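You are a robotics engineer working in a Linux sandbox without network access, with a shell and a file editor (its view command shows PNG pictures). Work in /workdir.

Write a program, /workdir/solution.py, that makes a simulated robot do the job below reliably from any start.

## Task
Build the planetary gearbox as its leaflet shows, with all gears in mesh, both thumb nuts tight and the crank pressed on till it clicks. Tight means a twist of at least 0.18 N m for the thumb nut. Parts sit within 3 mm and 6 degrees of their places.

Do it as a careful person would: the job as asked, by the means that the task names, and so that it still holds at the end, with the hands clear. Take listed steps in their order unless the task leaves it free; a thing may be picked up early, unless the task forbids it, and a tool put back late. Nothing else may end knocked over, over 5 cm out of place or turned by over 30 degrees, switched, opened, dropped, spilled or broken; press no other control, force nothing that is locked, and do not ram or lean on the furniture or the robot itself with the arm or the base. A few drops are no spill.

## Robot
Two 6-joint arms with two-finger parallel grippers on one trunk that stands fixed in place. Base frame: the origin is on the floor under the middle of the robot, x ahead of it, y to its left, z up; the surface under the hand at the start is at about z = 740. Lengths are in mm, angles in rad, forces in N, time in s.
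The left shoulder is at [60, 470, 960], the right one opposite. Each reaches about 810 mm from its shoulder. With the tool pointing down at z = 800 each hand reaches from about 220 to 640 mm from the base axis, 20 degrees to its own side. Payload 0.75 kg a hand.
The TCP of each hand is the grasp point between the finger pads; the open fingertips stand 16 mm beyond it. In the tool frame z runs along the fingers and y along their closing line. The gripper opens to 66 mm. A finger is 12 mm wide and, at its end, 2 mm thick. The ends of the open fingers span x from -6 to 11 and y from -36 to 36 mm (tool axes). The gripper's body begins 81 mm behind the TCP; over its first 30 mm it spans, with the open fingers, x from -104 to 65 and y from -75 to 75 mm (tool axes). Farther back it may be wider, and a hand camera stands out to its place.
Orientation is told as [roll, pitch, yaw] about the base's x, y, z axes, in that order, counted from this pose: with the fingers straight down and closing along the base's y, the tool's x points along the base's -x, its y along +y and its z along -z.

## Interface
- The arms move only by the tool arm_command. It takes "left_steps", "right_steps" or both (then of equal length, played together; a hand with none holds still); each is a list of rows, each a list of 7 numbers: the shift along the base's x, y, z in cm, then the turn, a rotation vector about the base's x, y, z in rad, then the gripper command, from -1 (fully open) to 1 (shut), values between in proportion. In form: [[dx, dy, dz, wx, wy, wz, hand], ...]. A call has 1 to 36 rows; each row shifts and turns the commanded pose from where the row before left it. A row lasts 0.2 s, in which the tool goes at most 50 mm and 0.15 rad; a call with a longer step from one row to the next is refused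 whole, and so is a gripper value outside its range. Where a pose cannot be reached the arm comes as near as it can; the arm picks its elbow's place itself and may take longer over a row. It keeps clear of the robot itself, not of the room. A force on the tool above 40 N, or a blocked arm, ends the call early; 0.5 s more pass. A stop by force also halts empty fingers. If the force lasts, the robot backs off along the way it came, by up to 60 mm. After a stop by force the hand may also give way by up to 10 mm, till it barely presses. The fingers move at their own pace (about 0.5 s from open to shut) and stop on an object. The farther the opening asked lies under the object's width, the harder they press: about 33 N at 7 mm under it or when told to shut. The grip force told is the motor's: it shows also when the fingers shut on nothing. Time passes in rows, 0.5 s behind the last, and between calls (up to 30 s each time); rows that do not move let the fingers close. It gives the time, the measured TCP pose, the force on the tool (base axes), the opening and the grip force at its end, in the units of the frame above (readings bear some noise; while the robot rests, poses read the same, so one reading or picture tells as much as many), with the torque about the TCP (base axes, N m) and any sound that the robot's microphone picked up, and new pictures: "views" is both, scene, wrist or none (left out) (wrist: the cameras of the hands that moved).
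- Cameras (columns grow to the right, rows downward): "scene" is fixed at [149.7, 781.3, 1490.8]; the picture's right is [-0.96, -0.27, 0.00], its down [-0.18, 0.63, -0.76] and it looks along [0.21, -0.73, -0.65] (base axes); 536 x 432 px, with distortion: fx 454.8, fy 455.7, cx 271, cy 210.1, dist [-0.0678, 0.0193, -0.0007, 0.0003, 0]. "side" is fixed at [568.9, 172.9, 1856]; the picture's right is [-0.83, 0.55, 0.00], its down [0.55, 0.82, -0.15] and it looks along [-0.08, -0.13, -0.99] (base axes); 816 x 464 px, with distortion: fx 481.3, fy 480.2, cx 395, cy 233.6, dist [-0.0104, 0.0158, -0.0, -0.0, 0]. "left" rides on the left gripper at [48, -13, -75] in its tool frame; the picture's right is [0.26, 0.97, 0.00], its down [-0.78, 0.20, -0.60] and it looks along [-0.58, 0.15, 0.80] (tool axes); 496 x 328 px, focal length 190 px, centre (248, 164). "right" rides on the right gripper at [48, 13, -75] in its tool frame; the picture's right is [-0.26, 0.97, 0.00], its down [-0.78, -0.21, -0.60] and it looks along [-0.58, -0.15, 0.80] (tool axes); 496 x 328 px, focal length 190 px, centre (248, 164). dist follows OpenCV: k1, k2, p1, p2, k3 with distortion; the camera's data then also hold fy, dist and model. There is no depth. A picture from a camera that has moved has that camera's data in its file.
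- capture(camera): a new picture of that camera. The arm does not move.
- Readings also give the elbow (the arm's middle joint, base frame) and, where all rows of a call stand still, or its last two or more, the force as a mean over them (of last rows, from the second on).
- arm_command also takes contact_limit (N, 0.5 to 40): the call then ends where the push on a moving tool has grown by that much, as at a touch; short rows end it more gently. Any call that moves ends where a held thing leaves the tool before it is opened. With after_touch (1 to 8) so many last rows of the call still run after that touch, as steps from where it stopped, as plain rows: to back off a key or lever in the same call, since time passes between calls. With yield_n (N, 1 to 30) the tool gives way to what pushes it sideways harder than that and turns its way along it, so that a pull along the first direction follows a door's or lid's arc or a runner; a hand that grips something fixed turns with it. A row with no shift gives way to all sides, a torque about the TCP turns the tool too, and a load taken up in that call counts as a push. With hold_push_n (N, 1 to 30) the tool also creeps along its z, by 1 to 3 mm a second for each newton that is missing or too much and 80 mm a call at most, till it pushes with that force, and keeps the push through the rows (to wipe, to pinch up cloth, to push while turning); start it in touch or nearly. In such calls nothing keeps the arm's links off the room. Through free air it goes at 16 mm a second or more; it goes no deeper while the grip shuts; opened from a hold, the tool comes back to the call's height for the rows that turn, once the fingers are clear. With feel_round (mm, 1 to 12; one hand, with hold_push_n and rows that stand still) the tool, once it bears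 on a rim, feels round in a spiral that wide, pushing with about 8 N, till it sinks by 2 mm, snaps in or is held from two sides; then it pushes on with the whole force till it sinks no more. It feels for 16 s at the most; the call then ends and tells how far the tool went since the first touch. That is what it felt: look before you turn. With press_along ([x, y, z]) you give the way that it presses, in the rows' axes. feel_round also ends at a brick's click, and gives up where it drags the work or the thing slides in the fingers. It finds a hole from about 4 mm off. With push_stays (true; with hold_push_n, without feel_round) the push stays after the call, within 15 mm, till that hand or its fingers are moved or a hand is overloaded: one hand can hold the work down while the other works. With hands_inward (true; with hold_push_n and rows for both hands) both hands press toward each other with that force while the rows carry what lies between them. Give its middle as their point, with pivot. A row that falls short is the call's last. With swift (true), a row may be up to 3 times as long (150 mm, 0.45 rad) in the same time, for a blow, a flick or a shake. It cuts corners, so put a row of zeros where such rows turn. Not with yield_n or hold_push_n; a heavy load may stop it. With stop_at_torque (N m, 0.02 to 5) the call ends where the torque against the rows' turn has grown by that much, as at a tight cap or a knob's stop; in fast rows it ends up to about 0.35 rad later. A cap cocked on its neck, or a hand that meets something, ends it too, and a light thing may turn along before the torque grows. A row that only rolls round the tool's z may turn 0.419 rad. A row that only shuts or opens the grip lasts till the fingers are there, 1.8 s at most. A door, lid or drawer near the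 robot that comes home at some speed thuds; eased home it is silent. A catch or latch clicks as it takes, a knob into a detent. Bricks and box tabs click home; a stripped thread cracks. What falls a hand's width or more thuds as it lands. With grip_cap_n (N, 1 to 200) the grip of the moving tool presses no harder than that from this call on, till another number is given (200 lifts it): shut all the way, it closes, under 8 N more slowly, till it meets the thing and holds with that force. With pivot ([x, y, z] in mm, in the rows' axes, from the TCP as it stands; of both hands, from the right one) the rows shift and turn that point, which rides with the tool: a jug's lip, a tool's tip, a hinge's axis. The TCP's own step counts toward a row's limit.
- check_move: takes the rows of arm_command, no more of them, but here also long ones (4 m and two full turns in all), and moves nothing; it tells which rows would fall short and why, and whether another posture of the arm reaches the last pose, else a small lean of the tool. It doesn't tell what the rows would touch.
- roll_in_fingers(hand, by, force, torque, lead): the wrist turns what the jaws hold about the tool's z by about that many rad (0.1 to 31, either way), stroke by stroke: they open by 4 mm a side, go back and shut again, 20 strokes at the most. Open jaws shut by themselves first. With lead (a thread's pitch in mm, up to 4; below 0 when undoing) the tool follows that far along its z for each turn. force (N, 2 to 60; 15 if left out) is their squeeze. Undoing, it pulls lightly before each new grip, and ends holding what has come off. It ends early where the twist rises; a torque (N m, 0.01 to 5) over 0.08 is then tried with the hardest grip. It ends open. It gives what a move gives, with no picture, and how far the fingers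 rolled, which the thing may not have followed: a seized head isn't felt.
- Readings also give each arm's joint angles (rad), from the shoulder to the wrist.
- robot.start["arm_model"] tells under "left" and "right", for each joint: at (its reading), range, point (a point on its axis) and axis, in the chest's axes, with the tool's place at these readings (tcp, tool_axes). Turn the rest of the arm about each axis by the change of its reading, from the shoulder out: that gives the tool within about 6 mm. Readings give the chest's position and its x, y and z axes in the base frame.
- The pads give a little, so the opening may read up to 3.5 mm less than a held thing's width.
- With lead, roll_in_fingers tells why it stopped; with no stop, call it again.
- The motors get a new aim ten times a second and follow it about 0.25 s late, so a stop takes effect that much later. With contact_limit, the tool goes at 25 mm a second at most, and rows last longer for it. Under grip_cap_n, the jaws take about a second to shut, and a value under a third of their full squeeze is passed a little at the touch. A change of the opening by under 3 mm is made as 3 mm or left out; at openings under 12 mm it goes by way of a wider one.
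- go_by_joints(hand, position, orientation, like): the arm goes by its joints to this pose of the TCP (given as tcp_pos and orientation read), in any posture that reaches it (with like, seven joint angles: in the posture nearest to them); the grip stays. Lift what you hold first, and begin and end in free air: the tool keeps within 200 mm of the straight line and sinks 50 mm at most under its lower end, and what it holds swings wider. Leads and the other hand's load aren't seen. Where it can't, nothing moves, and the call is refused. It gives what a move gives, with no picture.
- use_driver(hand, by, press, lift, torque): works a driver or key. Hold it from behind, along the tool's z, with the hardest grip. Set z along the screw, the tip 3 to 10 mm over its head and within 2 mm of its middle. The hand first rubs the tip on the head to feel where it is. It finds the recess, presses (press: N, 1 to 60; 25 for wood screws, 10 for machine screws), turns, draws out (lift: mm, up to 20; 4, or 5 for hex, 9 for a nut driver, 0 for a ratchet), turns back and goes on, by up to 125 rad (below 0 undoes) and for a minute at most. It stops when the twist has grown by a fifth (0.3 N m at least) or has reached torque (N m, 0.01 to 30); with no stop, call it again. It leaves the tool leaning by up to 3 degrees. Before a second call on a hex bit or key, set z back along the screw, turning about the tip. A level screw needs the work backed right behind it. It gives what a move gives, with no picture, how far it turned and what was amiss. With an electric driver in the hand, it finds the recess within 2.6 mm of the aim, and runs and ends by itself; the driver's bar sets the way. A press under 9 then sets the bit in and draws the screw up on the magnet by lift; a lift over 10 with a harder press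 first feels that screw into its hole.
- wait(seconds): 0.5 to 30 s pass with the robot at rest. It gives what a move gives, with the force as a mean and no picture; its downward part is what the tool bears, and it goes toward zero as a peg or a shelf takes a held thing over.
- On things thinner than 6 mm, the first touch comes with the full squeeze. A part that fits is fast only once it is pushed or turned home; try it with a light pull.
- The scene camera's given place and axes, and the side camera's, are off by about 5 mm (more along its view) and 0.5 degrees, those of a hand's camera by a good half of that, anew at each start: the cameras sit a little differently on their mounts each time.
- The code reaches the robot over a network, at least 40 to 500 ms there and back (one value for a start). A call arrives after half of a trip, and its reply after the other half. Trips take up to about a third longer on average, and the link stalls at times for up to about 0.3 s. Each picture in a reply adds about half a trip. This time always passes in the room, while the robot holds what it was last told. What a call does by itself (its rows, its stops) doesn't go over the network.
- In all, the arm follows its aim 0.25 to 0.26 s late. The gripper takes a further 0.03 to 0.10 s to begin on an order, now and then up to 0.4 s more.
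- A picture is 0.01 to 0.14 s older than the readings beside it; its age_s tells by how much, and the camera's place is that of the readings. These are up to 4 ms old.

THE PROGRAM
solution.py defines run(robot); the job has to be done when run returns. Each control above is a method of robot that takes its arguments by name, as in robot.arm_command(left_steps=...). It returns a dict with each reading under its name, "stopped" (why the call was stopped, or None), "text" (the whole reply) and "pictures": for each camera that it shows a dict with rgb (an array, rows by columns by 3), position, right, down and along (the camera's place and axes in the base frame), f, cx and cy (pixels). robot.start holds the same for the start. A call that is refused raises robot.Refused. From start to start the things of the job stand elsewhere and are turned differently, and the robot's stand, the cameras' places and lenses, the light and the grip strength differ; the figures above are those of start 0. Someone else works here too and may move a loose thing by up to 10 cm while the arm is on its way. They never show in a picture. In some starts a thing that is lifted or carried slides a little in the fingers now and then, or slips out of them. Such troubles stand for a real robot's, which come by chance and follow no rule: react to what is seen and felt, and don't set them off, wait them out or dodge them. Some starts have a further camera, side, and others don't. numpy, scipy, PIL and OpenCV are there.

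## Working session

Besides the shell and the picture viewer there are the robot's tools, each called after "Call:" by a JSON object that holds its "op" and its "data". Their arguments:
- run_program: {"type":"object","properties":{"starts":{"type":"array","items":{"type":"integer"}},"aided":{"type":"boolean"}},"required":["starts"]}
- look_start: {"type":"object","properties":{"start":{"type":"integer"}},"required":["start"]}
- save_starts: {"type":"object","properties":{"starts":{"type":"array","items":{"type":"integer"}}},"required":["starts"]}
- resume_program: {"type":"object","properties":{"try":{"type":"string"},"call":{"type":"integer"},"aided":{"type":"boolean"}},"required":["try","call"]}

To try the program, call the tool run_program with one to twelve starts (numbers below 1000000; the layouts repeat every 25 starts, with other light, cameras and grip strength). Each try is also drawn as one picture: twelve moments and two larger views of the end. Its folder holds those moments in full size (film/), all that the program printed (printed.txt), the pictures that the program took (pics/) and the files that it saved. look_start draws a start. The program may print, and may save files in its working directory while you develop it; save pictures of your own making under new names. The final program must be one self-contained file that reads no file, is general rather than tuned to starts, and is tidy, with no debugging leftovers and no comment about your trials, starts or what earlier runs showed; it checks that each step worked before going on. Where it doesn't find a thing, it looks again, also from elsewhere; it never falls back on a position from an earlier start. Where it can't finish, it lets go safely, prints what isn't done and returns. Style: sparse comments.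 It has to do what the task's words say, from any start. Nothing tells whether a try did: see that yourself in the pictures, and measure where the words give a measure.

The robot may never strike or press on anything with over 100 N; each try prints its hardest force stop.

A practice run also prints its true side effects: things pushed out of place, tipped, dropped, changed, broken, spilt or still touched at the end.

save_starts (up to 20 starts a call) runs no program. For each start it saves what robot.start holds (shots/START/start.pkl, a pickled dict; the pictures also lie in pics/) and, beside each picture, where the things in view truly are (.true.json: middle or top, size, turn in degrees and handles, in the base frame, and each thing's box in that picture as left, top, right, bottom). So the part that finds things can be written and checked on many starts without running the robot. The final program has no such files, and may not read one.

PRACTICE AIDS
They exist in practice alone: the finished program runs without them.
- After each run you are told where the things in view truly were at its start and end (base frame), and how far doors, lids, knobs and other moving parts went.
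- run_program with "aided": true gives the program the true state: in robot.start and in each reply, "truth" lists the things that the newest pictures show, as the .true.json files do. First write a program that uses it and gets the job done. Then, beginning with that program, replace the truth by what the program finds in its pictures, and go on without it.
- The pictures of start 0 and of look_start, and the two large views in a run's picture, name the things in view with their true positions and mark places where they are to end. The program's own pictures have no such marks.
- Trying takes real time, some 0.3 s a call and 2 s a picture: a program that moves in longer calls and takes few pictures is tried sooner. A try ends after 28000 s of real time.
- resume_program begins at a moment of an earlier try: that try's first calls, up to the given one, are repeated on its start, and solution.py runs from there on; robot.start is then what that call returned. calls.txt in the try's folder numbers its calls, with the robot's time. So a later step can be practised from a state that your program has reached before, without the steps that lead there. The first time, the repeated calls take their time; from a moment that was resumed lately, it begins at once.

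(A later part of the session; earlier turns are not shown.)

```bash
cd /workdir; ls; wc -l src/*; cat src/g_bench.py
```

```text
__pycache__
dev
pics
runs
shots
solution.py
src
start0
   97 src/a_geom.py
  135 src/b_shape.py
   58 src/c_parts.py
  160 src/d_vision.py
  290 src/e_arm.py
  259 src/f_find.py
  434 src/g_bench.py
  481 src/h_job.py
 1914 total


# ---------------------------------------------------------------- the bench

LEANS = (0, 12, -12, 22, -22, 29, -29, 35, -35, 40, -40, 44, -44, -48)


class Part:
    """A part with its pose T. Once it is built in, seat is its pose on the base."""

    def __init__(self, name, footing, rest=0):
        self.name, self.shape, self.seat, self.done = name, SHAPES[name], None, name == "base"
        self.lay(footing, rest)

    def lay(self, footing, rest):
        self.T, self.rest = footing @ RESTS[self.name][rest], rest

    @property
    def footing(self):
        return self.T @ inv(RESTS[self.name][self.rest])

    @property
    def middle(self):
        return apply(self.T, (self.shape.low + self.shape.high) / 2)

    @property
    def points(self):
        return apply(self.T, self.shape.skin)

    def hide_in(self, pic):
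        """Masks the part in the picture; the base's plate, post and studs one by one."""
        x, _, z = self.shape.skin.T
        piece = np.where(z > 11, (x / STUD_X).round(), 2) * (self.name == "base")
        for k in np.unique(piece):
            pic.hide(self.points[piece == k])


def holds(name, rest):
    """Where the fingertips can take a part: their middle, the closing direction and the width."""
    if name == "ring":
        return [(polar(48.6, a) + 5 * UP, a, 11.5) for a in np.arange(5, 360, 10) * DEG if abs(np.sin(a)) > 0.7]
    if name in CARRIERS:
        back, height = (23.7, 4) if name == "green" else (17.1, 9.5)
        if RESTS[name][rest][2, 2] < -0.9:
            return [(19 * UP, a, 2 * back) for a in np.arange(0, 180, 30) * DEG]
        if rest:
            across, along = apply(RESTS[name][rest], PINS[0] + np.outer(SHAPES[name].high[2] - np.array([4, 8.5]), UP))
            return [(across - 6.5 * UP, PI / 2, 10.0)] + [(along - 5 * UP, 0.0, 17.0)] * (rest == 1)
        return [(polar((37.3 - back) / 2, a) + height * UP, a, 37.3 + back) for a in np.arange(3) * 2 * PI / 3]
    if name == "bridge":
        return [(np.array([x, 0, 1.5]), PI / 2, 36.0) for x in (0, -20, 20)]
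    if name == "crank" and rest:
        side = RESTS[name][rest][1, 2]
        return [(np.array([15.1, 5 * side, 3]), 0.0, 54.0), (np.array([0, 6 * side, 4]), PI / 2, 12.0)]
    if name == "crank":
        return [(np.array([0, 0, 3.5]), PI / 2, 24.0)]
    height, width = dict(base=(40, 10), bearing=(1.5, 24), planet=(7, 33), sun=(16.5, 18), nut=(4, 25))[name]
    return [(height * UP, a, width) for a in np.arange(15, 180, 30 if name == "planet" else 15) * DEG]


def spare_holds(name):
    """Holds that are only good for moving a part on the table: a carrier's pins."""
    pins = PINS if name in CARRIERS else ()
    return [(pin + (SHAPES[name].high[2] - 10) * UP, a, 10.0) for pin in pins for a in np.arange(0, 180, 20) * DEG]


class Grasp:
    """A way to hold a part; T is the tool's pose in the part's frame."""

    def __init__(self, arm, part, middle, closing, width, lean):
        rise = 4 * np.cos(lean) + 5.25 * abs(np.sin(lean))
        pads = pose(middle + rise * UP, rot_z(closing - PI / 2) @ DOWN @ rot_y(lean))
        self.T = inv(RESTS[part.name][part.rest]) @ pads @ pose([0 if part.name == "nut" and not lean else -2.6, 0, 4 - TIP])
        self.arm, self.width, self.lean, self.cost = arm, width, lean, 0.0
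        self.opening = min(width + 14, OPEN)


class Bench:
    """What is on the table, and how to look at it, pick it up and put it down."""

    def __init__(self, robot):
        self.robot = robot
        self.arms = [Arm(robot, name) for name in ("left", "right")]
        self.parts, self.groups, self.leaflet = [], [], np.zeros((0, 3))
        self.active, self.put_area, self.sweeps = None, None, 0
        # The part that was last taken to the gearbox, its grasp, its seat and the tool's pose on the base.
        self.latest = None
        # Where a close look didn't show the part that was sought: its name and place.
        self.empty_spots = []

    def named(self, name):
        return [part for part in self.parts if part.name == name]

    @property
    def base(self):
        bases = self.named("base")
        if not bases:
            raise Trouble("the base wasn't found")
        return bases[0]

    def built(self, name=None):
        return [part for part in self.parts if part.seat is not None and name in (None, part.name)]

    def loose(self, name=None):
        return [part for part in self.parts if part.seat is None and part.name != "base" and name in (None, part.name)]

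    def obstacles(self, near, without=(), within=190.0):
        points = np.vstack([self.leaflet] + [part.points for part in self.parts if part not in without])
        return points[norm(points[:, :2] - near[:2], axis=1) < within]

    def screens(self, near, without=()):
        return [(p.shape, p.T) for p in self.parts if p not in without and norm(p.middle - near) < 130]

    # ------------------------------------------------ getting about

    def use(self, arm):
        """Only one arm works at a time; the other waits at its side."""
        if self.active not in (None, arm):
            self.park(self.active)
        self.active = arm

    def park(self, arm):
        self.travel(arm, pose([300, -450 * arm.side, 940], DOWN))

    def aloft(self, arm, T, height):
        T = shifted(T, UP * max(height - T[2, 3], 0))
        for _ in range(40):
            if not arm.too_far(T) and T[0, 3] < 610:
                break
            T = shifted(T, 6 * unit((arm.shoulder - T[:3, 3]) * [1, 1, 0]))
        return T

    def travel(self, arm, T, **options):
        """Goes to T over everything on the way."""
        a, b = arm.tool[:3, 3], T[:3, 3]
        hang, spread = TIP + 4, 60.0
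        if arm.held:
            hang = max(hang, a[2] - apply(arm.tool @ arm.carried, arm.held.shape.skin)[:, 2].min())
            spread = max(spread, norm(apply(arm.carried, arm.held.shape.skin)[:, :2], axis=1).max())
        points = np.vstack([p.points for p in self.parts if p is not arm.held] + [[*a[:2], TABLE + 25]])
        along = np.clip((points - a)[:, :2] @ (b - a)[:2] / max(norm((b - a)[:2]) ** 2, 1), 0, 1)
        beside = norm((points - a - along[:, None] * (b - a))[:, :2], axis=1)
        height = points[beside < spread + 60, 2].max() + hang + 14
        for _ in range(6):
            start, end = (arm.solve(self.aloft(arm, U, height)) for U in (arm.tool, T))
            way = [(q, arm.tool_at(q)) for q in arm.straight(start, end, np.linspace(0, 1, 14)[1:-1])]
            if all(arm.deck_gap(q) > 6 and hand_gap(U, OPEN, self.obstacles(U[:3, 3], [arm.held])) > 6 for q, U in way):
                break
            height += 15
        stopped = arm.go(self.aloft(arm, arm.tool, height), self.aloft(arm, T, height), T, **options)
        if stopped:
            raise Trouble(f"the {arm.name} arm was stopped on its way: {stopped}")

    # ------------------------------------------------ looking

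    def scan(self, arm, points, distance=270.0):
        self.use(arm)
        arm.set_opening(OPEN)
        pics = []
        for k, point in enumerate(points):
            T = arm.viewpoint(point, distance, arm.side * (0.6 if k % 2 else 0.16), max(point[0] - 480, 0) * 0.002)
            if T is not None:
                self.travel(arm, T)
                pics.append(arm.look())
        return pics

    def sweep(self):
        pics, shift = [], (0, 45, -45)[self.sweeps % 3]
        self.sweeps += 1
        for arm in self.arms:
            rows = [(x, 410) for x in range(290, 700, 100)] + [(x, 90) for x in range(690, 200, -100)]
            pics += self.scan(arm, [np.array([x - abs(shift) / 2, shift - arm.side * y - 20, TABLE]) for x, y in rows])
        return pics

    def survey(self):
        """Finds all parts, the leaflet and the usable table, and calibrates the arms on the parts."""
        for arm in self.arms:
            self.use(arm)
            arm.open_to(OPEN)
            self.park(arm)
            arm.find_mount([self.robot.start["pictures"][arm.name], arm.look().shot])
        pics = self.search(calibrated=False)
        ys = np.vstack([self.base.points] + [part.points for part in self.parts])[:, 1]
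        self.put_area = np.array([[max(find_edge(pics), 245), ys.min() - 10], [640, ys.max() + 10]])
        sheet = find_leaflet(pics)
        ys = np.arange(-LEAFLET_HALF - 8, LEAFLET_HALF + 9, 8) if sheet is not None else np.arange(-400, 401, 8)
        face = [[0.55 * z - 3, y, z] for y in ys for z in np.arange(0, 270, 12)]
        self.leaflet = apply(flat_pose(680, 0) if sheet is None else sheet, face)

    def search(self, calibrated=True):
        """Looks all over the table for the parts that aren't built in, from new places while some are missing.
        Bare metal is sought last, with all else masked."""
        built = self.built() if len(self.built()) > 1 else []
        done = [part for part in built if part.done]
        wanted = {name: n - sum(part.name == name for part in done) for name, n in COUNT.items()}
        plain, metal = ([name for name in wanted if wanted[name] and (name in METAL) == bare] for bare in (False, True))
        pics, sightings = [], []
        for empty in (self.empty_spots, self.empty_spots, []):
            new = self.sweep()
            if not pics and not calibrated:
                rough = [seen for pic in new for seen in detect(pic, plain, 10)]
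                for gate in (35, 18):
                    calibrate(self.arms, choose(gather(rough, gate), wanted))
            pics += new
            known = built
            for names in (plain, metal):
                for pic, part in itertools.product(new, known):
                    part.hide_in(pic)
                sightings += detect_metal(new, metal) if names is metal else [seen for pic in new for seen in detect(pic, plain, 3)]
                for name in CARRIERS:
                    if calibrated and name in names and all(s.name != name or s.fit.score < 0.7 for s in sightings):
                        sightings += detect_toppled(new, name)
                likely = [s for s in sightings if all(s.name != name or norm(s.spot - spot) > 15 for name, spot in empty)]
                groups = choose(gather(likely, 14), wanted)
                found = [Part(g[0].name, footing, g[0].rest) for g, footing in zip(groups, calibrate(self.arms, groups + self.groups))]
                known = [part for part in found if part.name not in METAL]
            if len(groups) == sum(wanted.values()):
                break
        self.parts = done + found
        self.groups += groups
        return pics

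    def inspect(self, arm, part, doubt=2.0):
        """Looks for a loose part where it is thought to be, and notes where it is."""
        pic, screens = arm.look(), self.screens(part.middle, [part])
        doubt = 0.25 if part.name == "bearing" else doubt
        seen = max((sight(pic, part.name, part.footing, part.rest, doubt, reaches, screens) for reaches in ((3, 2), (8, 4, 2))),
                   key=lambda s: s.fit.score)
        if seen.fit.score < (0.38 if part.rest else 0.42) or seen.fit.share < 0.3:
            return None
        part.lay(seen.T, seen.rest)
        return seen

    # ------------------------------------------------ picking and putting

    def reach_cost(self, arm, T, opening, others, rise=45.0, least=1.5):
        """How awkward it is to bring the hand down to T; infinite where it can't be done."""
        room = min(arm.room(T), arm.room(shifted(T, rise * UP)))
        gap = min(hand_gap(T, opening, others), hand_gap(shifted(T, 45 * UP), OPEN, others)) if room > 0.02 else 0
        return 12 / (gap + 1.5 - least) + 0.1 / room + 0.3 * abs(arm.solve(T)[5]) if gap > least else np.inf

    def grasps(self, part, leans=(0,), places=None):
        """The feasible grasps of a loose part, the best first."""
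        others, own, found = self.obstacles(part.middle, [part]), part.points, []
        places = places or holds(part.name, part.rest) + (spare_holds(part.name) if leans == LEANS and not part.rest else [])
        for arm, (middle, closing, width), flip, lean in itertools.product(self.arms, places, (0, PI), leans):
            grasp = Grasp(arm, part, middle, closing + flip, width, lean * DEG)
            T = part.T @ grasp.T
            grasp.cost = self.reach_cost(arm, T, grasp.opening, others) + abs(lean) / 15 + 0.04 * norm(middle[:2])
            if grasp.cost < np.inf and hand_gap(T, grasp.opening, own) > 0.5:
                found.append(grasp)
        return sorted(found, key=lambda grasp: grasp.cost)

    def pick(self, part, grasp):
        """Closes the fingers on the part."""
        arm, planned = grasp.arm, part.T
        self.use(arm)
        arm.set_opening(OPEN)
        self.travel(arm, shifted(part.T @ grasp.T, 45 * UP))
        seen = [self.inspect(arm, part)]
        self.empty_spots += [] if seen[0] else [(part.name, planned[:2, 3])]
        if not seen[0] or norm(offset(planned, part.T)[:3]) > 15:
            raise Trouble(f"the {part.name} isn't where it was")
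        arm.set_opening(grasp.opening)
        for k, height in enumerate((16, 0, 0)):
            target = shifted(self.levelled(part, planned) @ grasp.T, height * UP)
            if k == 2 and norm(arm.miss(target)[:2]) < 1.8:
                break
            arm.descend(target, *((0.8, 1.0) if height == 0 else (1.2, 2.5)))
            seen.append(self.inspect(arm, part, 1.0))
        if part.name != "bearing":
            self.groups.append([s for s in seen if s])
        arm.taken_from = self.levelled(part, planned)
        self.close_on(part, grasp)
        arm.carried = arm.gripped = inv(arm.tool) @ arm.taken_from
        arm.carried[1, 3] = inv(grasp.T)[1, 3]

    def close_on(self, part, grasp):
        """Shuts the fingers, and once more a little higher if they catch something wider."""
        arm = grasp.arm
        arm.open_to(0)
        if arm.width > grasp.width + 5:
            arm.open_to(grasp.opening)
            arm.descend(shifted(arm.tool, 1.6 * UP), 0.8, 0.6)
            arm.open_to(0)
        if abs(arm.width - grasp.width) > 5:
            self.let_go(arm, grasp.opening)
            raise Trouble(f"the {part.name} wasn't gripped")
        arm.held, arm.grasp = part, grasp

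    def levelled(self, part, like):
        """The part's pose, lying flat and turned as much like the given pose as its symmetry allows."""
        footing, rest = part.footing, RESTS[part.name][part.rest]
        yaw = yaw_of(like @ inv(rest))
        yaw += wrap(yaw_of(footing) - yaw, PERIOD[part.name] or 1e-9)
        return flat_pose(*footing[:3, 3], yaw) @ rest

    def let_go(self, arm, opening, rise=45.0):
        """Opens the fingers, from higher up if they are hemmed in, and lifts the hand."""
        arm.rest()
        for _ in range(3):
            arm.open_to(opening)
            if arm.width > opening - 2.5:
                break
            arm.open_to(0)
            arm.go(shifted(arm.tool, 3.5 * UP), free=False)
        arm.held = None
        arm.go(self.aloft(arm, arm.tool, arm.tool[2, 3] + rise), pace=15)

    def check_hold(self, arm, pic):
        """Refits the held part in the fingers, where it may have slid or swung."""
        part, pads = arm.held, pose([2.6, 0, TIP - 4])
        if arm.width < 3:
            arm.held = None
            raise Trouble(f"the {part.name} slipped out of the fingers")
        held, T = [(part.shape, inv(pads) @ arm.gripped)], inv(arm.mount) @ pads
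        fit = fit_pose(pic, held, T, [1, 1, 1, 0.01, 0.01, 0.04], reaches=(5, 3, 2))
        slid = max((fit_pose(pic, held, nudged(T, [x, 0, z, 0, swing, 0]), [4, 1, 4, 0.02, 0.15, 0.05], prior=T)
                    for x, z, swing in ((0, 0, 0), (-3, 0, 0), (3, 0, 0), (0, 4, 0), (0, 0, 0.2), (0, 0, -0.2))), key=lambda f: f.score)
        if slid.score > max(fit.score + 0.1, 0.4):
            arm.carried = arm.gripped = arm.mount @ slid.T @ held[0][1]
        elif fit.score > 0.3:
            arm.carried = arm.mount @ fit.T @ held[0][1]
        if part.name == "ring":
            # Only an ear tells whether the ring has slid by a tooth.
            def evidence(turn):
                ring = [(part.shape, flat_pose(0, 0, 0, turn))]
                fit = fit_pose(pic, ring, inv(arm.mount) @ arm.carried, [0.2] * 3 + [0.002] * 3, reaches=(2,))
                return (fit.score - 0.3) * fit.count + (turn == 0)
            tooth = flat_pose(0, 0, 0, max((0, -10 * DEG, 10 * DEG), key=evidence))
            arm.carried, arm.gripped = arm.carried @ tooth, arm.gripped @ tooth
        part.T = arm.tool @ arm.carried

    def lower(self, arm, T):
        """Lowers the tool to T in short steps, and tells how far above it something stopped it."""
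        while True:
            height = max(-arm.miss(T)[2] - 8, -2.5)
            arm.go(shifted(T, height * UP), pace=4, free=False)
            if height < -2 or -arm.miss(T)[2] > height + 4.5:
                return -arm.miss(T)[2]

    def put(self, arm, T):
        """Puts the held part down on the table, at the pose T unless it has slid in the fingers."""
        part, tool = arm.held, T @ arm.grasp.T
        self.travel(arm, shifted(tool, 25 * UP))
        arm.descend(shifted(tool, 25 * UP), 2, 2, tries=4)
        self.check_hold(arm, arm.look())
        lowest = min(apply(tool @ arm.carried, part.shape.skin)[:, 2].min(), apply(tool, [2.6, 0, TIP])[2])
        if self.lower(arm, shifted(tool, (TABLE - lowest) * UP)) > 12:
            raise Trouble(f"the {part.name} can't be put down there")
        part.T = arm.tool @ arm.carried
        self.let_go(arm, arm.grasp.opening)

    def spots(self, part, keep_out, rest, takers):
        """Footings at which the part would lie clear of everything and near one of these arms, and their costs."""
        free = np.zeros(((AREA[1] - AREA[0]) / GRID).astype(int), np.uint8)

        def cell(P):
            return tuple(np.moveaxis(np.clip(((P[..., :2] - AREA[0]) / GRID).astype(int), 0, np.array(free.shape) - 1), -1, 0))
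        (x0, x1), (y0, y1) = cell(self.put_area)
        free[x0:x1, y0:y1] = 1
        for P in [self.leaflet[self.leaflet[:, 2] < TABLE + 130], *keep_out] + [p.points for p in self.parts if p is not part]:
            cv2.fillConvexPoly(free, cv2.convexHull(np.int32(np.c_[cell(P)[::-1]])), 0)
        away = cv2.distanceTransform(free, cv2.DIST_L2, 3) * GRID
        outline = apply(RESTS[part.name][rest], part.shape.skin) * [1, 1, 0]
        outline = outline[np.unique((outline / 8).round(), axis=0, return_index=True)[1]]
        grid = np.array(list(itertools.product(*(np.arange(a, b, 15) for a, b in self.put_area.T))))
        far = np.min([norm(grid - arm.shoulder[:2], axis=1) for arm in takers], 0)
        effort = norm(grid - part.T[:2, 3], axis=1) / 300 + np.maximum(far - 530, 0) / 25
        found = []
        for yaw in yaw_of(part.footing) + np.arange(0, 360, 20) * DEG:
            clear = away[cell(grid[:, None] + (outline @ rot_z(yaw).T)[:, :2])].min(1)
            cost = effort + 40 / np.clip(clear, 1, 45) + 0.3 * abs(wrap(yaw - yaw_of(part.footing)))
            found += [(cost[k], flat_pose(*grid[k], yaw=yaw)) for k in np.flatnonzero((clear > 14) & (far < 610))]
        found.sort(key=lambda pair: pair[0])
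        return np.reshape([footing for _, footing in found], (-1, 4, 4)), [cost for cost, _ in found]

    def moves(self, part, grasps, footings, costs, rest, tips, most):
        """Ways to put the part down, so many for each lean and tip, the best first: the grasp, the footing's number
        and the part's pose over it when it is let go."""
        found = []
        for grasp, tip in itertools.product({(g.arm, g.lean): g for g in grasps[::-1]}.values(), tips):
            arm, way = grasp.arm, self.tipped(part, grasp, rest, tip)
            tools, taken = footings @ way @ grasp.T, []
            near = np.flatnonzero(norm(tools[:, :3, 3] - 200 * tools[:, :3, 2] - arm.shoulder, axis=1) < 600)
            for k in np.r_[near[:60], near[60::len(near) // 100 + 1]]:
                T = tools[k]
                if len(taken) < most and all(norm(T - U) > 25 for U in taken) and arm.room(T) > 0.02:
                    cost = self.reach_cost(arm, T, grasp.opening, self.obstacles(T[:3, 3], [part]))
                    if cost < np.inf:
                        found.append((grasp.cost + costs[k] + 5 * norm(tip) + cost, grasp, k, way))
                        taken.append(T)
        return [move for _, *move in sorted(found, key=lambda move: move[0])]

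    def plan_move(self, part, grasps, serves, takers, keep_out, rest, tips):
        """The best move that serves what comes next, else the best of all."""
        footings, costs = self.spots(part, keep_out, rest, takers)
        was, tried = (part.T, part.rest), set()
        for most in (4, 40):
            moves = self.moves(part, grasps, footings, costs, rest, tips, most)
            for grasp, k, way in moves[:10 * most]:
                part.lay(footings[k], rest)
                good = k not in tried and serves(part)
                part.T, part.rest = was
                if good:
                    return grasp, footings[k], way
                tried.add(k)
        if not moves:
            raise Trouble(f"there is no way to move the {part.name}")
        grasp, k, way = moves[0]
        return grasp, footings[k], way

    @staticmethod
    def tipped(part, grasp, rest, tip):
        """The part's pose over its footing when it is tipped out of that rest, onto an edge or a fingertip."""
        level = RESTS[part.name][rest]
        T = level @ pose(R=rot(tip))
        points = np.vstack([part.shape.skin, apply(grasp.T, [[-2.5, 0, TIP], [8, 0, TIP]])])
        pivot = points[apply(T, points)[:, 2].argmin()]
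        return shifted(T, apply(level, pivot) * [1, 1, 0] - apply(T, pivot))

    def move(self, part, grasps, serves, takers, keep_out=(), rest=None, tips=(np.zeros(3),)):
        """Puts the part elsewhere, maybe in another rest, into which it falls from one of the tips. Tells if it is seen there."""
        rest = part.rest if rest is None else rest
        grasp, footing, way = self.plan_move(part, grasps, serves, takers, keep_out, rest, tips)
        self.pick(part, grasp)
        self.put(grasp.arm, footing @ way)
        part.lay(on_table(part.T @ inv(way)), rest)
        return self.inspect(grasp.arm, part) is not None

    def move_aside(self, part, serves, takers, keep_out=()):
        """Where no hold can be reached, one is taken askew: the pads then turn the part their way."""
        askew = [(middle, closing + turn, width + 3) for middle, closing, width in holds(part.name, part.rest) for turn in (-0.6, 0.6)]
        self.move(part, self.grasps(part, LEANS) or self.grasps(part, LEANS, askew), serves, takers, keep_out)
```

```bash
cd /workdir; cat src/f_find.py; cat dev/srch.py; cat dev/ed.py; cat dev/mk.sh
```

```text
# ---------------------------------------------------------------- finding things

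AREA = np.array([[200.0, -700.0], [840.0, 620.0]])
GRID = 2.5
LEAFLET_HALF = 212.0


def top_view(pic, image, height, box):
    """The image laid on a level plane, with x down the rows, and where that is valid."""
    x, y = (np.arange(a, b, GRID) for a, b in box.T)
    P = np.dstack([*np.meshgrid(x, y, indexing="ij"), np.full((len(x), len(y)), TABLE + height)])
    eye = pic.eye
    Q = apply(inv(eye), P)
    uv = pic.project(Q)
    steep = eye[2, 3] - P[..., 2] > 0.5 * norm(Q, axis=2)
    valid = (steep & (Q[..., 2] > 20) & pic.inside(uv)) * (sample(pic.free, uv) > 0.9)
    return sample(image, uv), valid.astype(np.float32)


def correlate(image, kernel):
    return cv2.filter2D(image, -1, kernel.astype(np.float32), borderType=cv2.BORDER_CONSTANT)


def mean_under(image, valid, kernel, least):
    seen = correlate(valid, kernel)
    return np.where(seen > least * kernel.sum(), correlate(image * valid, kernel) / np.maximum(seen, 1e-3), np.nan)


def grid_round(radius, yaw):
    steps = np.arange(-int(radius / GRID), int(radius / GRID) + 1) * GRID
    return np.dstack([*np.meshgrid(steps, steps, indexing="ij"), np.zeros((len(steps),) * 2)]) @ rot_z(yaw)


@functools.lru_cache(None)
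def stencil(name, rest, yaw):
    """Masks of a part from above, and of the table round it."""
    shape = SHAPES[name]
    flat = grid_round(norm(np.maximum(-shape.low, shape.high)[:2]) + 22, yaw)
    inside = np.any([shape.holds(apply(inv(RESTS[name][rest]), flat + z * UP)) for z in range(2, 30, 2)], 0)
    away = cv2.distanceTransform((~inside).astype(np.uint8), cv2.DIST_L2, 3) * GRID
    return inside, (away > 7) & (away < 16)


def window(mask, pad):
    i, j = np.nonzero(mask)
    return np.s_[max(i.min() - pad, 0):i.max() + pad, max(j.min() - pad, 0):j.max() + pad]


def plate_scores(pic, box):
    """How well the picture's edges follow the base plate's outline, for each yaw."""
    grey, valid = top_view(pic, pic.rgb.mean(2), 5, box)
    valid = cv2.erode(valid, np.ones((3, 3)))
    if valid.any():
        part = window(valid, 15)
        dy, dx = cv2.split(slopes(cv2.GaussianBlur(grey[part], (0, 0), 0.7)))
        edge = ((dx + 1j * dy) ** 2 / (dx ** 2 + dy ** 2 + 0.012 ** 2)) * valid[part]
        for yaw in np.arange(0, PI, 7.5 * DEG):
            x, y, _ = np.abs(grid_round(100, yaw)).transpose(2, 0, 1)
            ends, sides = (np.abs(x - 78) < 5) & (y < 52), (np.abs(y - 55) < 5) & (x < 75)
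            along = correlate((edge * np.exp(-2j * yaw)).real.astype(np.float32), 1.0 * ends - sides)
            yield part, 0, yaw, 1.8 * along / (ends | sides).sum()


def stencil_scores(pic, name, box):
    """How well the picture's paint fills the part's outline with bare table round it."""
    layers = np.dstack([pic.paint(SHAPES[name].paint or "metal"), pic.paint("table")])
    layers, valid = top_view(pic, layers, min(0.6 * SHAPES[name].high[2], 14), box)
    solid = cv2.erode(layers[..., 0] * valid, np.ones((3, 3))) > 0.6
    if solid.sum() > 8:
        part = window(solid, len(stencil(name, 0, 0.0)[0]) // 2)
        paint, table = cv2.split(layers[part])
        yaws = np.arange(0, PERIOD[name], 12 * DEG) if PERIOD[name] > 1 else [0.0]
        for rest, yaw in itertools.product(range(3 if name == "crank" else 1), yaws):
            inside, outside = stencil(name, rest, yaw)
            clutter = mean_under(paint + 0.6 * (1 - table), valid[part], outside, 0.35)
            yield part, rest, yaw, mean_under(paint, valid[part], inside, 0.55) - clutter


def candidates(pic, name, box):
    """Rough footings at which the picture may show such a part."""
    best = np.zeros((*np.ceil((box[1] - box[0]) / GRID).astype(int), 3))
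    for part, rest, yaw, score in plate_scores(pic, box) if name == "base" else stencil_scores(pic, name, box):
        better = score > best[part][..., 0]
        best[part][better] = np.c_[score[better], np.tile([rest, yaw], (better.sum(), 1))]
    clear = int(max(SHAPES[name].high[0], 22) / GRID)
    for _ in range(9 if name in METAL else COUNT[name] + 2):
        i, j = np.unravel_index(best[..., 0].argmax(), best.shape[:2])
        score, rest, yaw = best[i, j]
        if score < 0.45:
            break
        yield flat_pose(*(box[0] + GRID * np.array([i, j])), yaw=yaw), int(rest), score
        best[max(i - clear, 0):i + clear + 1, max(j - clear, 0):j + clear + 1, 0] = 0


class Sighting:
    """A part on the table in one picture; the fit is that of its footing, a level frame."""

    def __init__(self, pic, name, rest, fit):
        self.arm, self.q, self.name, self.rest, self.fit = pic.arm, pic.q, name, rest, fit
        self.weight = max(fit.score - (0.5 if name == "bearing" else 0.3), 0) * fit.share * min(1.0, 250 / norm(fit.T[:3, 3]))

    @property
    def T(self):
        return self.arm.eye(self.q) @ self.fit.T

    @property
    def spot(self):
        """Where the line of sight meets the table."""
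        eye, p = self.arm.eye(self.q)[:3, 3], self.T[:3, 3]
        return (eye + (p - eye) * (eye[2] - TABLE) / (eye[2] - p[2]))[:2]


def sight(pic, name, footing, rest, doubt, reaches=(7, 4, 2), screens=()):
    """The best fit of a part near that footing; doubt is that of its height, in mm."""
    parts, back = [(SHAPES[name], RESTS[name][rest])], inv(pic.eye)
    spread = [20, 20, doubt, doubt * 0.006, doubt * 0.006, 0.3]
    starts = [flat_pose(0, 0, 0, a) for a in ((0, -0.17, 0.17) if PERIOD[name] == PI / 6 else (0,))]
    if name == "bearing":
        starts += [pose(polar(3, a)) for a in np.arange(4) * PI / 2]
    screens = [(shape, back @ T) for shape, T in screens]
    fits = [fit_pose(pic, parts, back @ footing @ start, spread, screens, reaches, back @ on_table(footing) @ start) for start in starts]
    return Sighting(pic, name, rest, max(fits, key=lambda fit: fit.score))


def detect(pic, names, doubt, near=None, within=320.0):
    centre = pic.eye[:2, 3] if near is None else near[:2]
    box = np.clip([centre - within, centre + within], *AREA)
    for name in names:
        for footing, rest, rough in candidates(pic, name, box):
            seen = sight(pic, name, footing, rest, doubt)
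            if name == "sun" and 0.25 < seen.fit.score < 0.58:
                beside = [sight(pic, name, shifted(footing, polar(11, a)), rest, doubt) for a in np.arange(6) * PI / 3]
                seen = max([seen] + beside, key=lambda s: s.fit.score)
            seen.weight *= min(rough, 0.8) / 0.8
            if seen.weight > 0.03:
                yield seen


def gather(sightings, gate):
    """Groups sightings by part, the best supported group first."""
    groups = []
    for seen in sorted(sightings, key=lambda s: -s.weight):
        spot = seen.spot
        for group, centre in groups:
            if group[0].name == seen.name and norm(spot - centre) < gate:
                group.append(seen)
                break
        else:
            groups.append(([seen], spot))
    return sorted((group for group, _ in groups), key=lambda group: -sum(s.weight for s in group))


def detect_metal(pics, names):
    """Bare metal shows poorly, so each likely place is tried for each part in all pictures that look at it."""
    groups = gather([seen for pic in pics for seen in detect(pic, names, 3)], 14)
    places = []
    for group in groups:
        if len(places) < 7 and all(norm(group[0].spot - T[:2, 3]) > 8 for T in places):
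            places.append(on_table(group[0].T))
    for pic, T, name in itertools.product(pics, places, names):
        Q = apply(inv(pic.eye), T[:3, 3])
        if Q[2] > 20 and norm(Q) < 400 and pic.inside(pic.project(Q)):
            seen = sight(pic, name, T, 0, 3)
            if seen.weight > 0.03:
                yield seen


def detect_toppled(pics, name):
    """Tries each way of lying on the nearest patches of a carrier's paint."""
    patches = []
    for pic in pics:
        _, _, stats, centres = cv2.connectedComponentsWithStats(np.uint8(pic.paint(SHAPES[name].paint) * pic.free > 0.5))
        for area, uv in zip(stats[1:, cv2.CC_STAT_AREA], centres[1:]):
            ray, eye = pic.rays(uv), pic.eye
            distance = (eye[2, 3] - TABLE - 22) / max(-eye[2, :3] @ ray, 0.01)
            if distance < 400 and pic.inside(uv, 25) and 700 < area * ray[2] ** 3 * (distance / pic.f) ** 2 < 3200:
                patches.append((distance, pic, apply(eye, distance * ray)))
    for _, pic, middle in sorted(patches, key=lambda patch: patch[0])[:5]:
        seen = max((sight(pic, name, flat_pose(*middle[:2], yaw=yaw), rest, 3)
                    for rest in range(len(RESTS[name])) for yaw in np.arange(0, 360, 15) * DEG), key=lambda s: s.fit.score)
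        if seen.fit.score > 0.42:
            yield seen


def choose(groups, wanted):
    """The best groups, so many of each name, that don't stand in one another. Painted parts go first."""
    chosen = []
    for group in sorted(groups, key=lambda g: g[0].name in METAL):
        name, T = group[0].name, group[0].T
        if sum(g[0].name == name for g in chosen) < wanted.get(name, 0) and not any(overlap(name, T, g[0].name, g[0].T) for g in chosen):
            chosen.append(group)
    return chosen


def overlap(name, T, other, U):
    def covers(name, T, point):
        p = apply(inv(T), point)[:2]
        return ((p > SHAPES[name].low[:2] - 8) & (p < SHAPES[name].high[:2] + 8)).all()
    return covers(name, T, U[:3, 3]) or covers(other, U, T[:3, 3])


def calibrate(arms, groups, rounds=4):
    """Finds the arms' errors from groups of sightings of parts that stood still. Gives their footings."""
    m = len(Arm.DOUBT)
    places = np.array([[*g[0].spot, yaw_of(g[0].T)] for g in groups])
    for k in range(rounds):
        size = m * len(arms) + places.size
        H = np.diag(np.r_[np.tile(Arm.DOUBT, len(arms)), np.tile([100, 100, 1.0], len(groups))] ** -2.0)
        b = -H @ np.r_[np.concatenate([arm.errors for arm in arms]), np.zeros(places.size)]
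        for i, group in enumerate(groups):
            for seen in (s for s in group if s.rest == group[0].rest):
                arm, T = seen.arm, seen.T
                twist = wrap(yaw_of(T) - places[i, 2], PERIOD[seen.name] or 1e-9)
                r = offset(flat_pose(*places[i, :2], yaw=yaw_of(T) - twist), T)
                J = np.zeros((6, size))
                first = m * arms.index(arm)
                for j, step in enumerate(np.diag(Arm.DOUBT * 1e-3)):
                    J[:, first + j] = offset(T, arm.eye(seen.q, arm.errors + step) @ seen.fit.T) / step[j]
                first = m * len(arms) + 3 * i
                J[:3, first:first + 2], J[5, first + 2] = -T[:2, :3].T, -1
                local = np.r_[np.full(3, 0.6 + 0.004 * norm(seen.fit.T[:3, 3])), np.full(3, 0.4 * DEG)]
                W = np.linalg.inv(np.linalg.inv(seen.fit.info * 40 / seen.fit.count + 1e-6 * np.eye(6)) + np.diag(local ** 2))
                W /= 1 + (r @ W @ r) / (12 * 4 ** max(rounds - 2 - k, 0))
                H += J.T @ W @ J
                b -= J.T @ W @ r
        step = np.linalg.solve(H, b)
        for a, arm in enumerate(arms):
            arm.errors = arm.errors + step[m * a:m * a + m]
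        places += step[m * len(arms):].reshape(-1, 3)
    return [flat_pose(x, y, yaw=yaw) for x, y, yaw in places]


def mosaic(pics, paint, box):
    views = [top_view(pic, pic.paint(paint), 0, box) for pic in pics]
    return sum(image * valid for image, valid in views) / np.maximum(sum(valid for _, valid in views), 1)


def find_edge(pics):
    """The x of the table's near edge."""
    box = np.array([[200.0, -260.0], [360.0, 260.0]])
    bare = np.percentile(mosaic(pics, "table", box), 60, axis=1)
    return box[0, 0] + GRID * np.flatnonzero(np.r_[True, bare < 0.5 * bare.max()])[-1]


def find_leaflet(pics):
    """The middle of the leaflet's lower edge, with x pointing behind it, or None."""
    paper = mosaic(pics, "paper", AREA)[int(350 / GRID):]
    best = 0.25, None
    for yaw in np.arange(-40, 41, 2) * DEG:
        x, y, _ = grid_round(LEAFLET_HALF + 35, yaw).transpose(2, 0, 1)
        on = (x > 0) & (x < 22) & (np.abs(y) < LEAFLET_HALF)
        off = (x > -25) & (x < 10) & (np.abs(y) < LEAFLET_HALF + 25) & ~on
        score = correlate(paper, on / on.sum() - off / off.sum())
        i, j = np.unravel_index(score.argmax(), score.shape)
        if score[i, j] > best[0]:
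            best = score[i, j], flat_pose(*(AREA[0] + [350, 0] + GRID * np.array([i, j])), yaw=yaw)
    return best[1]
exec(open('/workdir/dev/lib.py').read())
exec(open('/workdir/dev/wrap.py').read().split("DEBUG=[False];PROXY=[None]")[1].split('def hook')[0])
np.set_printoptions(precision=0,suppress=True)
# srch.py RUN:START A B: replay a search on the logged pictures
def sweeps(rs,A,B):
    d=rundir(*rs.split(':'));f=open(d+'/log.pkl','rb');shots=[];st=None
    while True:
        try: e=pickle.load(f)
        except EOFError: break
        if e['kind']=='start': st=e['reply']
        if e['kind']=='call' and e['n']>B: break
        if e['kind']=='call' and e['name']=='capture' and e['n']>=A: h=e['args']['camera'];shots.append((h,e['reply']['pictures'][h]))
    S=[x for x in (int(p.split('state')[-1][:-4]) for p in glob.glob(d+'/state*.pkl')) if x<=A]
    if S: J=load_state(f'{d}/state{max(S)}.pkl',None)
    else:
        J=Job(Fake(st))
        for a in J.arms:
            k=next(i for i,s in enumerate(shots) if s[0]==a.name);a.find_mount([st['pictures'][a.name],shots.pop(k)[1]])
    J.empty_spots=[]
    if S and len(shots)%20: shots=shots[len(shots)%20:]
    for a in J.arms: a.width=65.9
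    todo=[[J.arms[h=='right'].view(s) for h,s in shots[k:k+20]] for k in range(0,len(shots),20)]
    J.sweep=lambda:todo.pop(0) if todo else []
    return J,bool(S)
if __name__=='__main__':
    J,cal=sweeps(sys.argv[1],int(sys.argv[2]),int(sys.argv[3]));t=time.time();n=len(J.groups)
    J.search(cal);print(len(J.parts),'%.0fs'%(time.time()-t),[(g[0].name,g[0].rest,g[0].spot,len(g),round(sum(s.weight for s in g),2)) for g in J.groups[n:] if g[0].name in sys.argv[4:]])
def sub(p,*pairs):
    s=open(p).read()
    for a,b in pairs:
        assert s.count(a)==1,(p,a,s.count(a))
        s=s.replace(a,b)
    open(p,'w').write(s)
def between(p,a,b):
    s=open(p).read();i=s.index(a);return s[i:s.index(b,i)] if b else s[i:]
A,B,C,D,E,F,G,H=('/workdir/src/'+n+'.py' for n in 'a_geom b_shape c_parts d_vision e_arm f_find g_bench h_job'.split())
#!/bin/bash
cd /workdir; cat src/[a-z]_*.py "$@" > solution.py; python3 -m py_compile solution.py && wc -l solution.py
```

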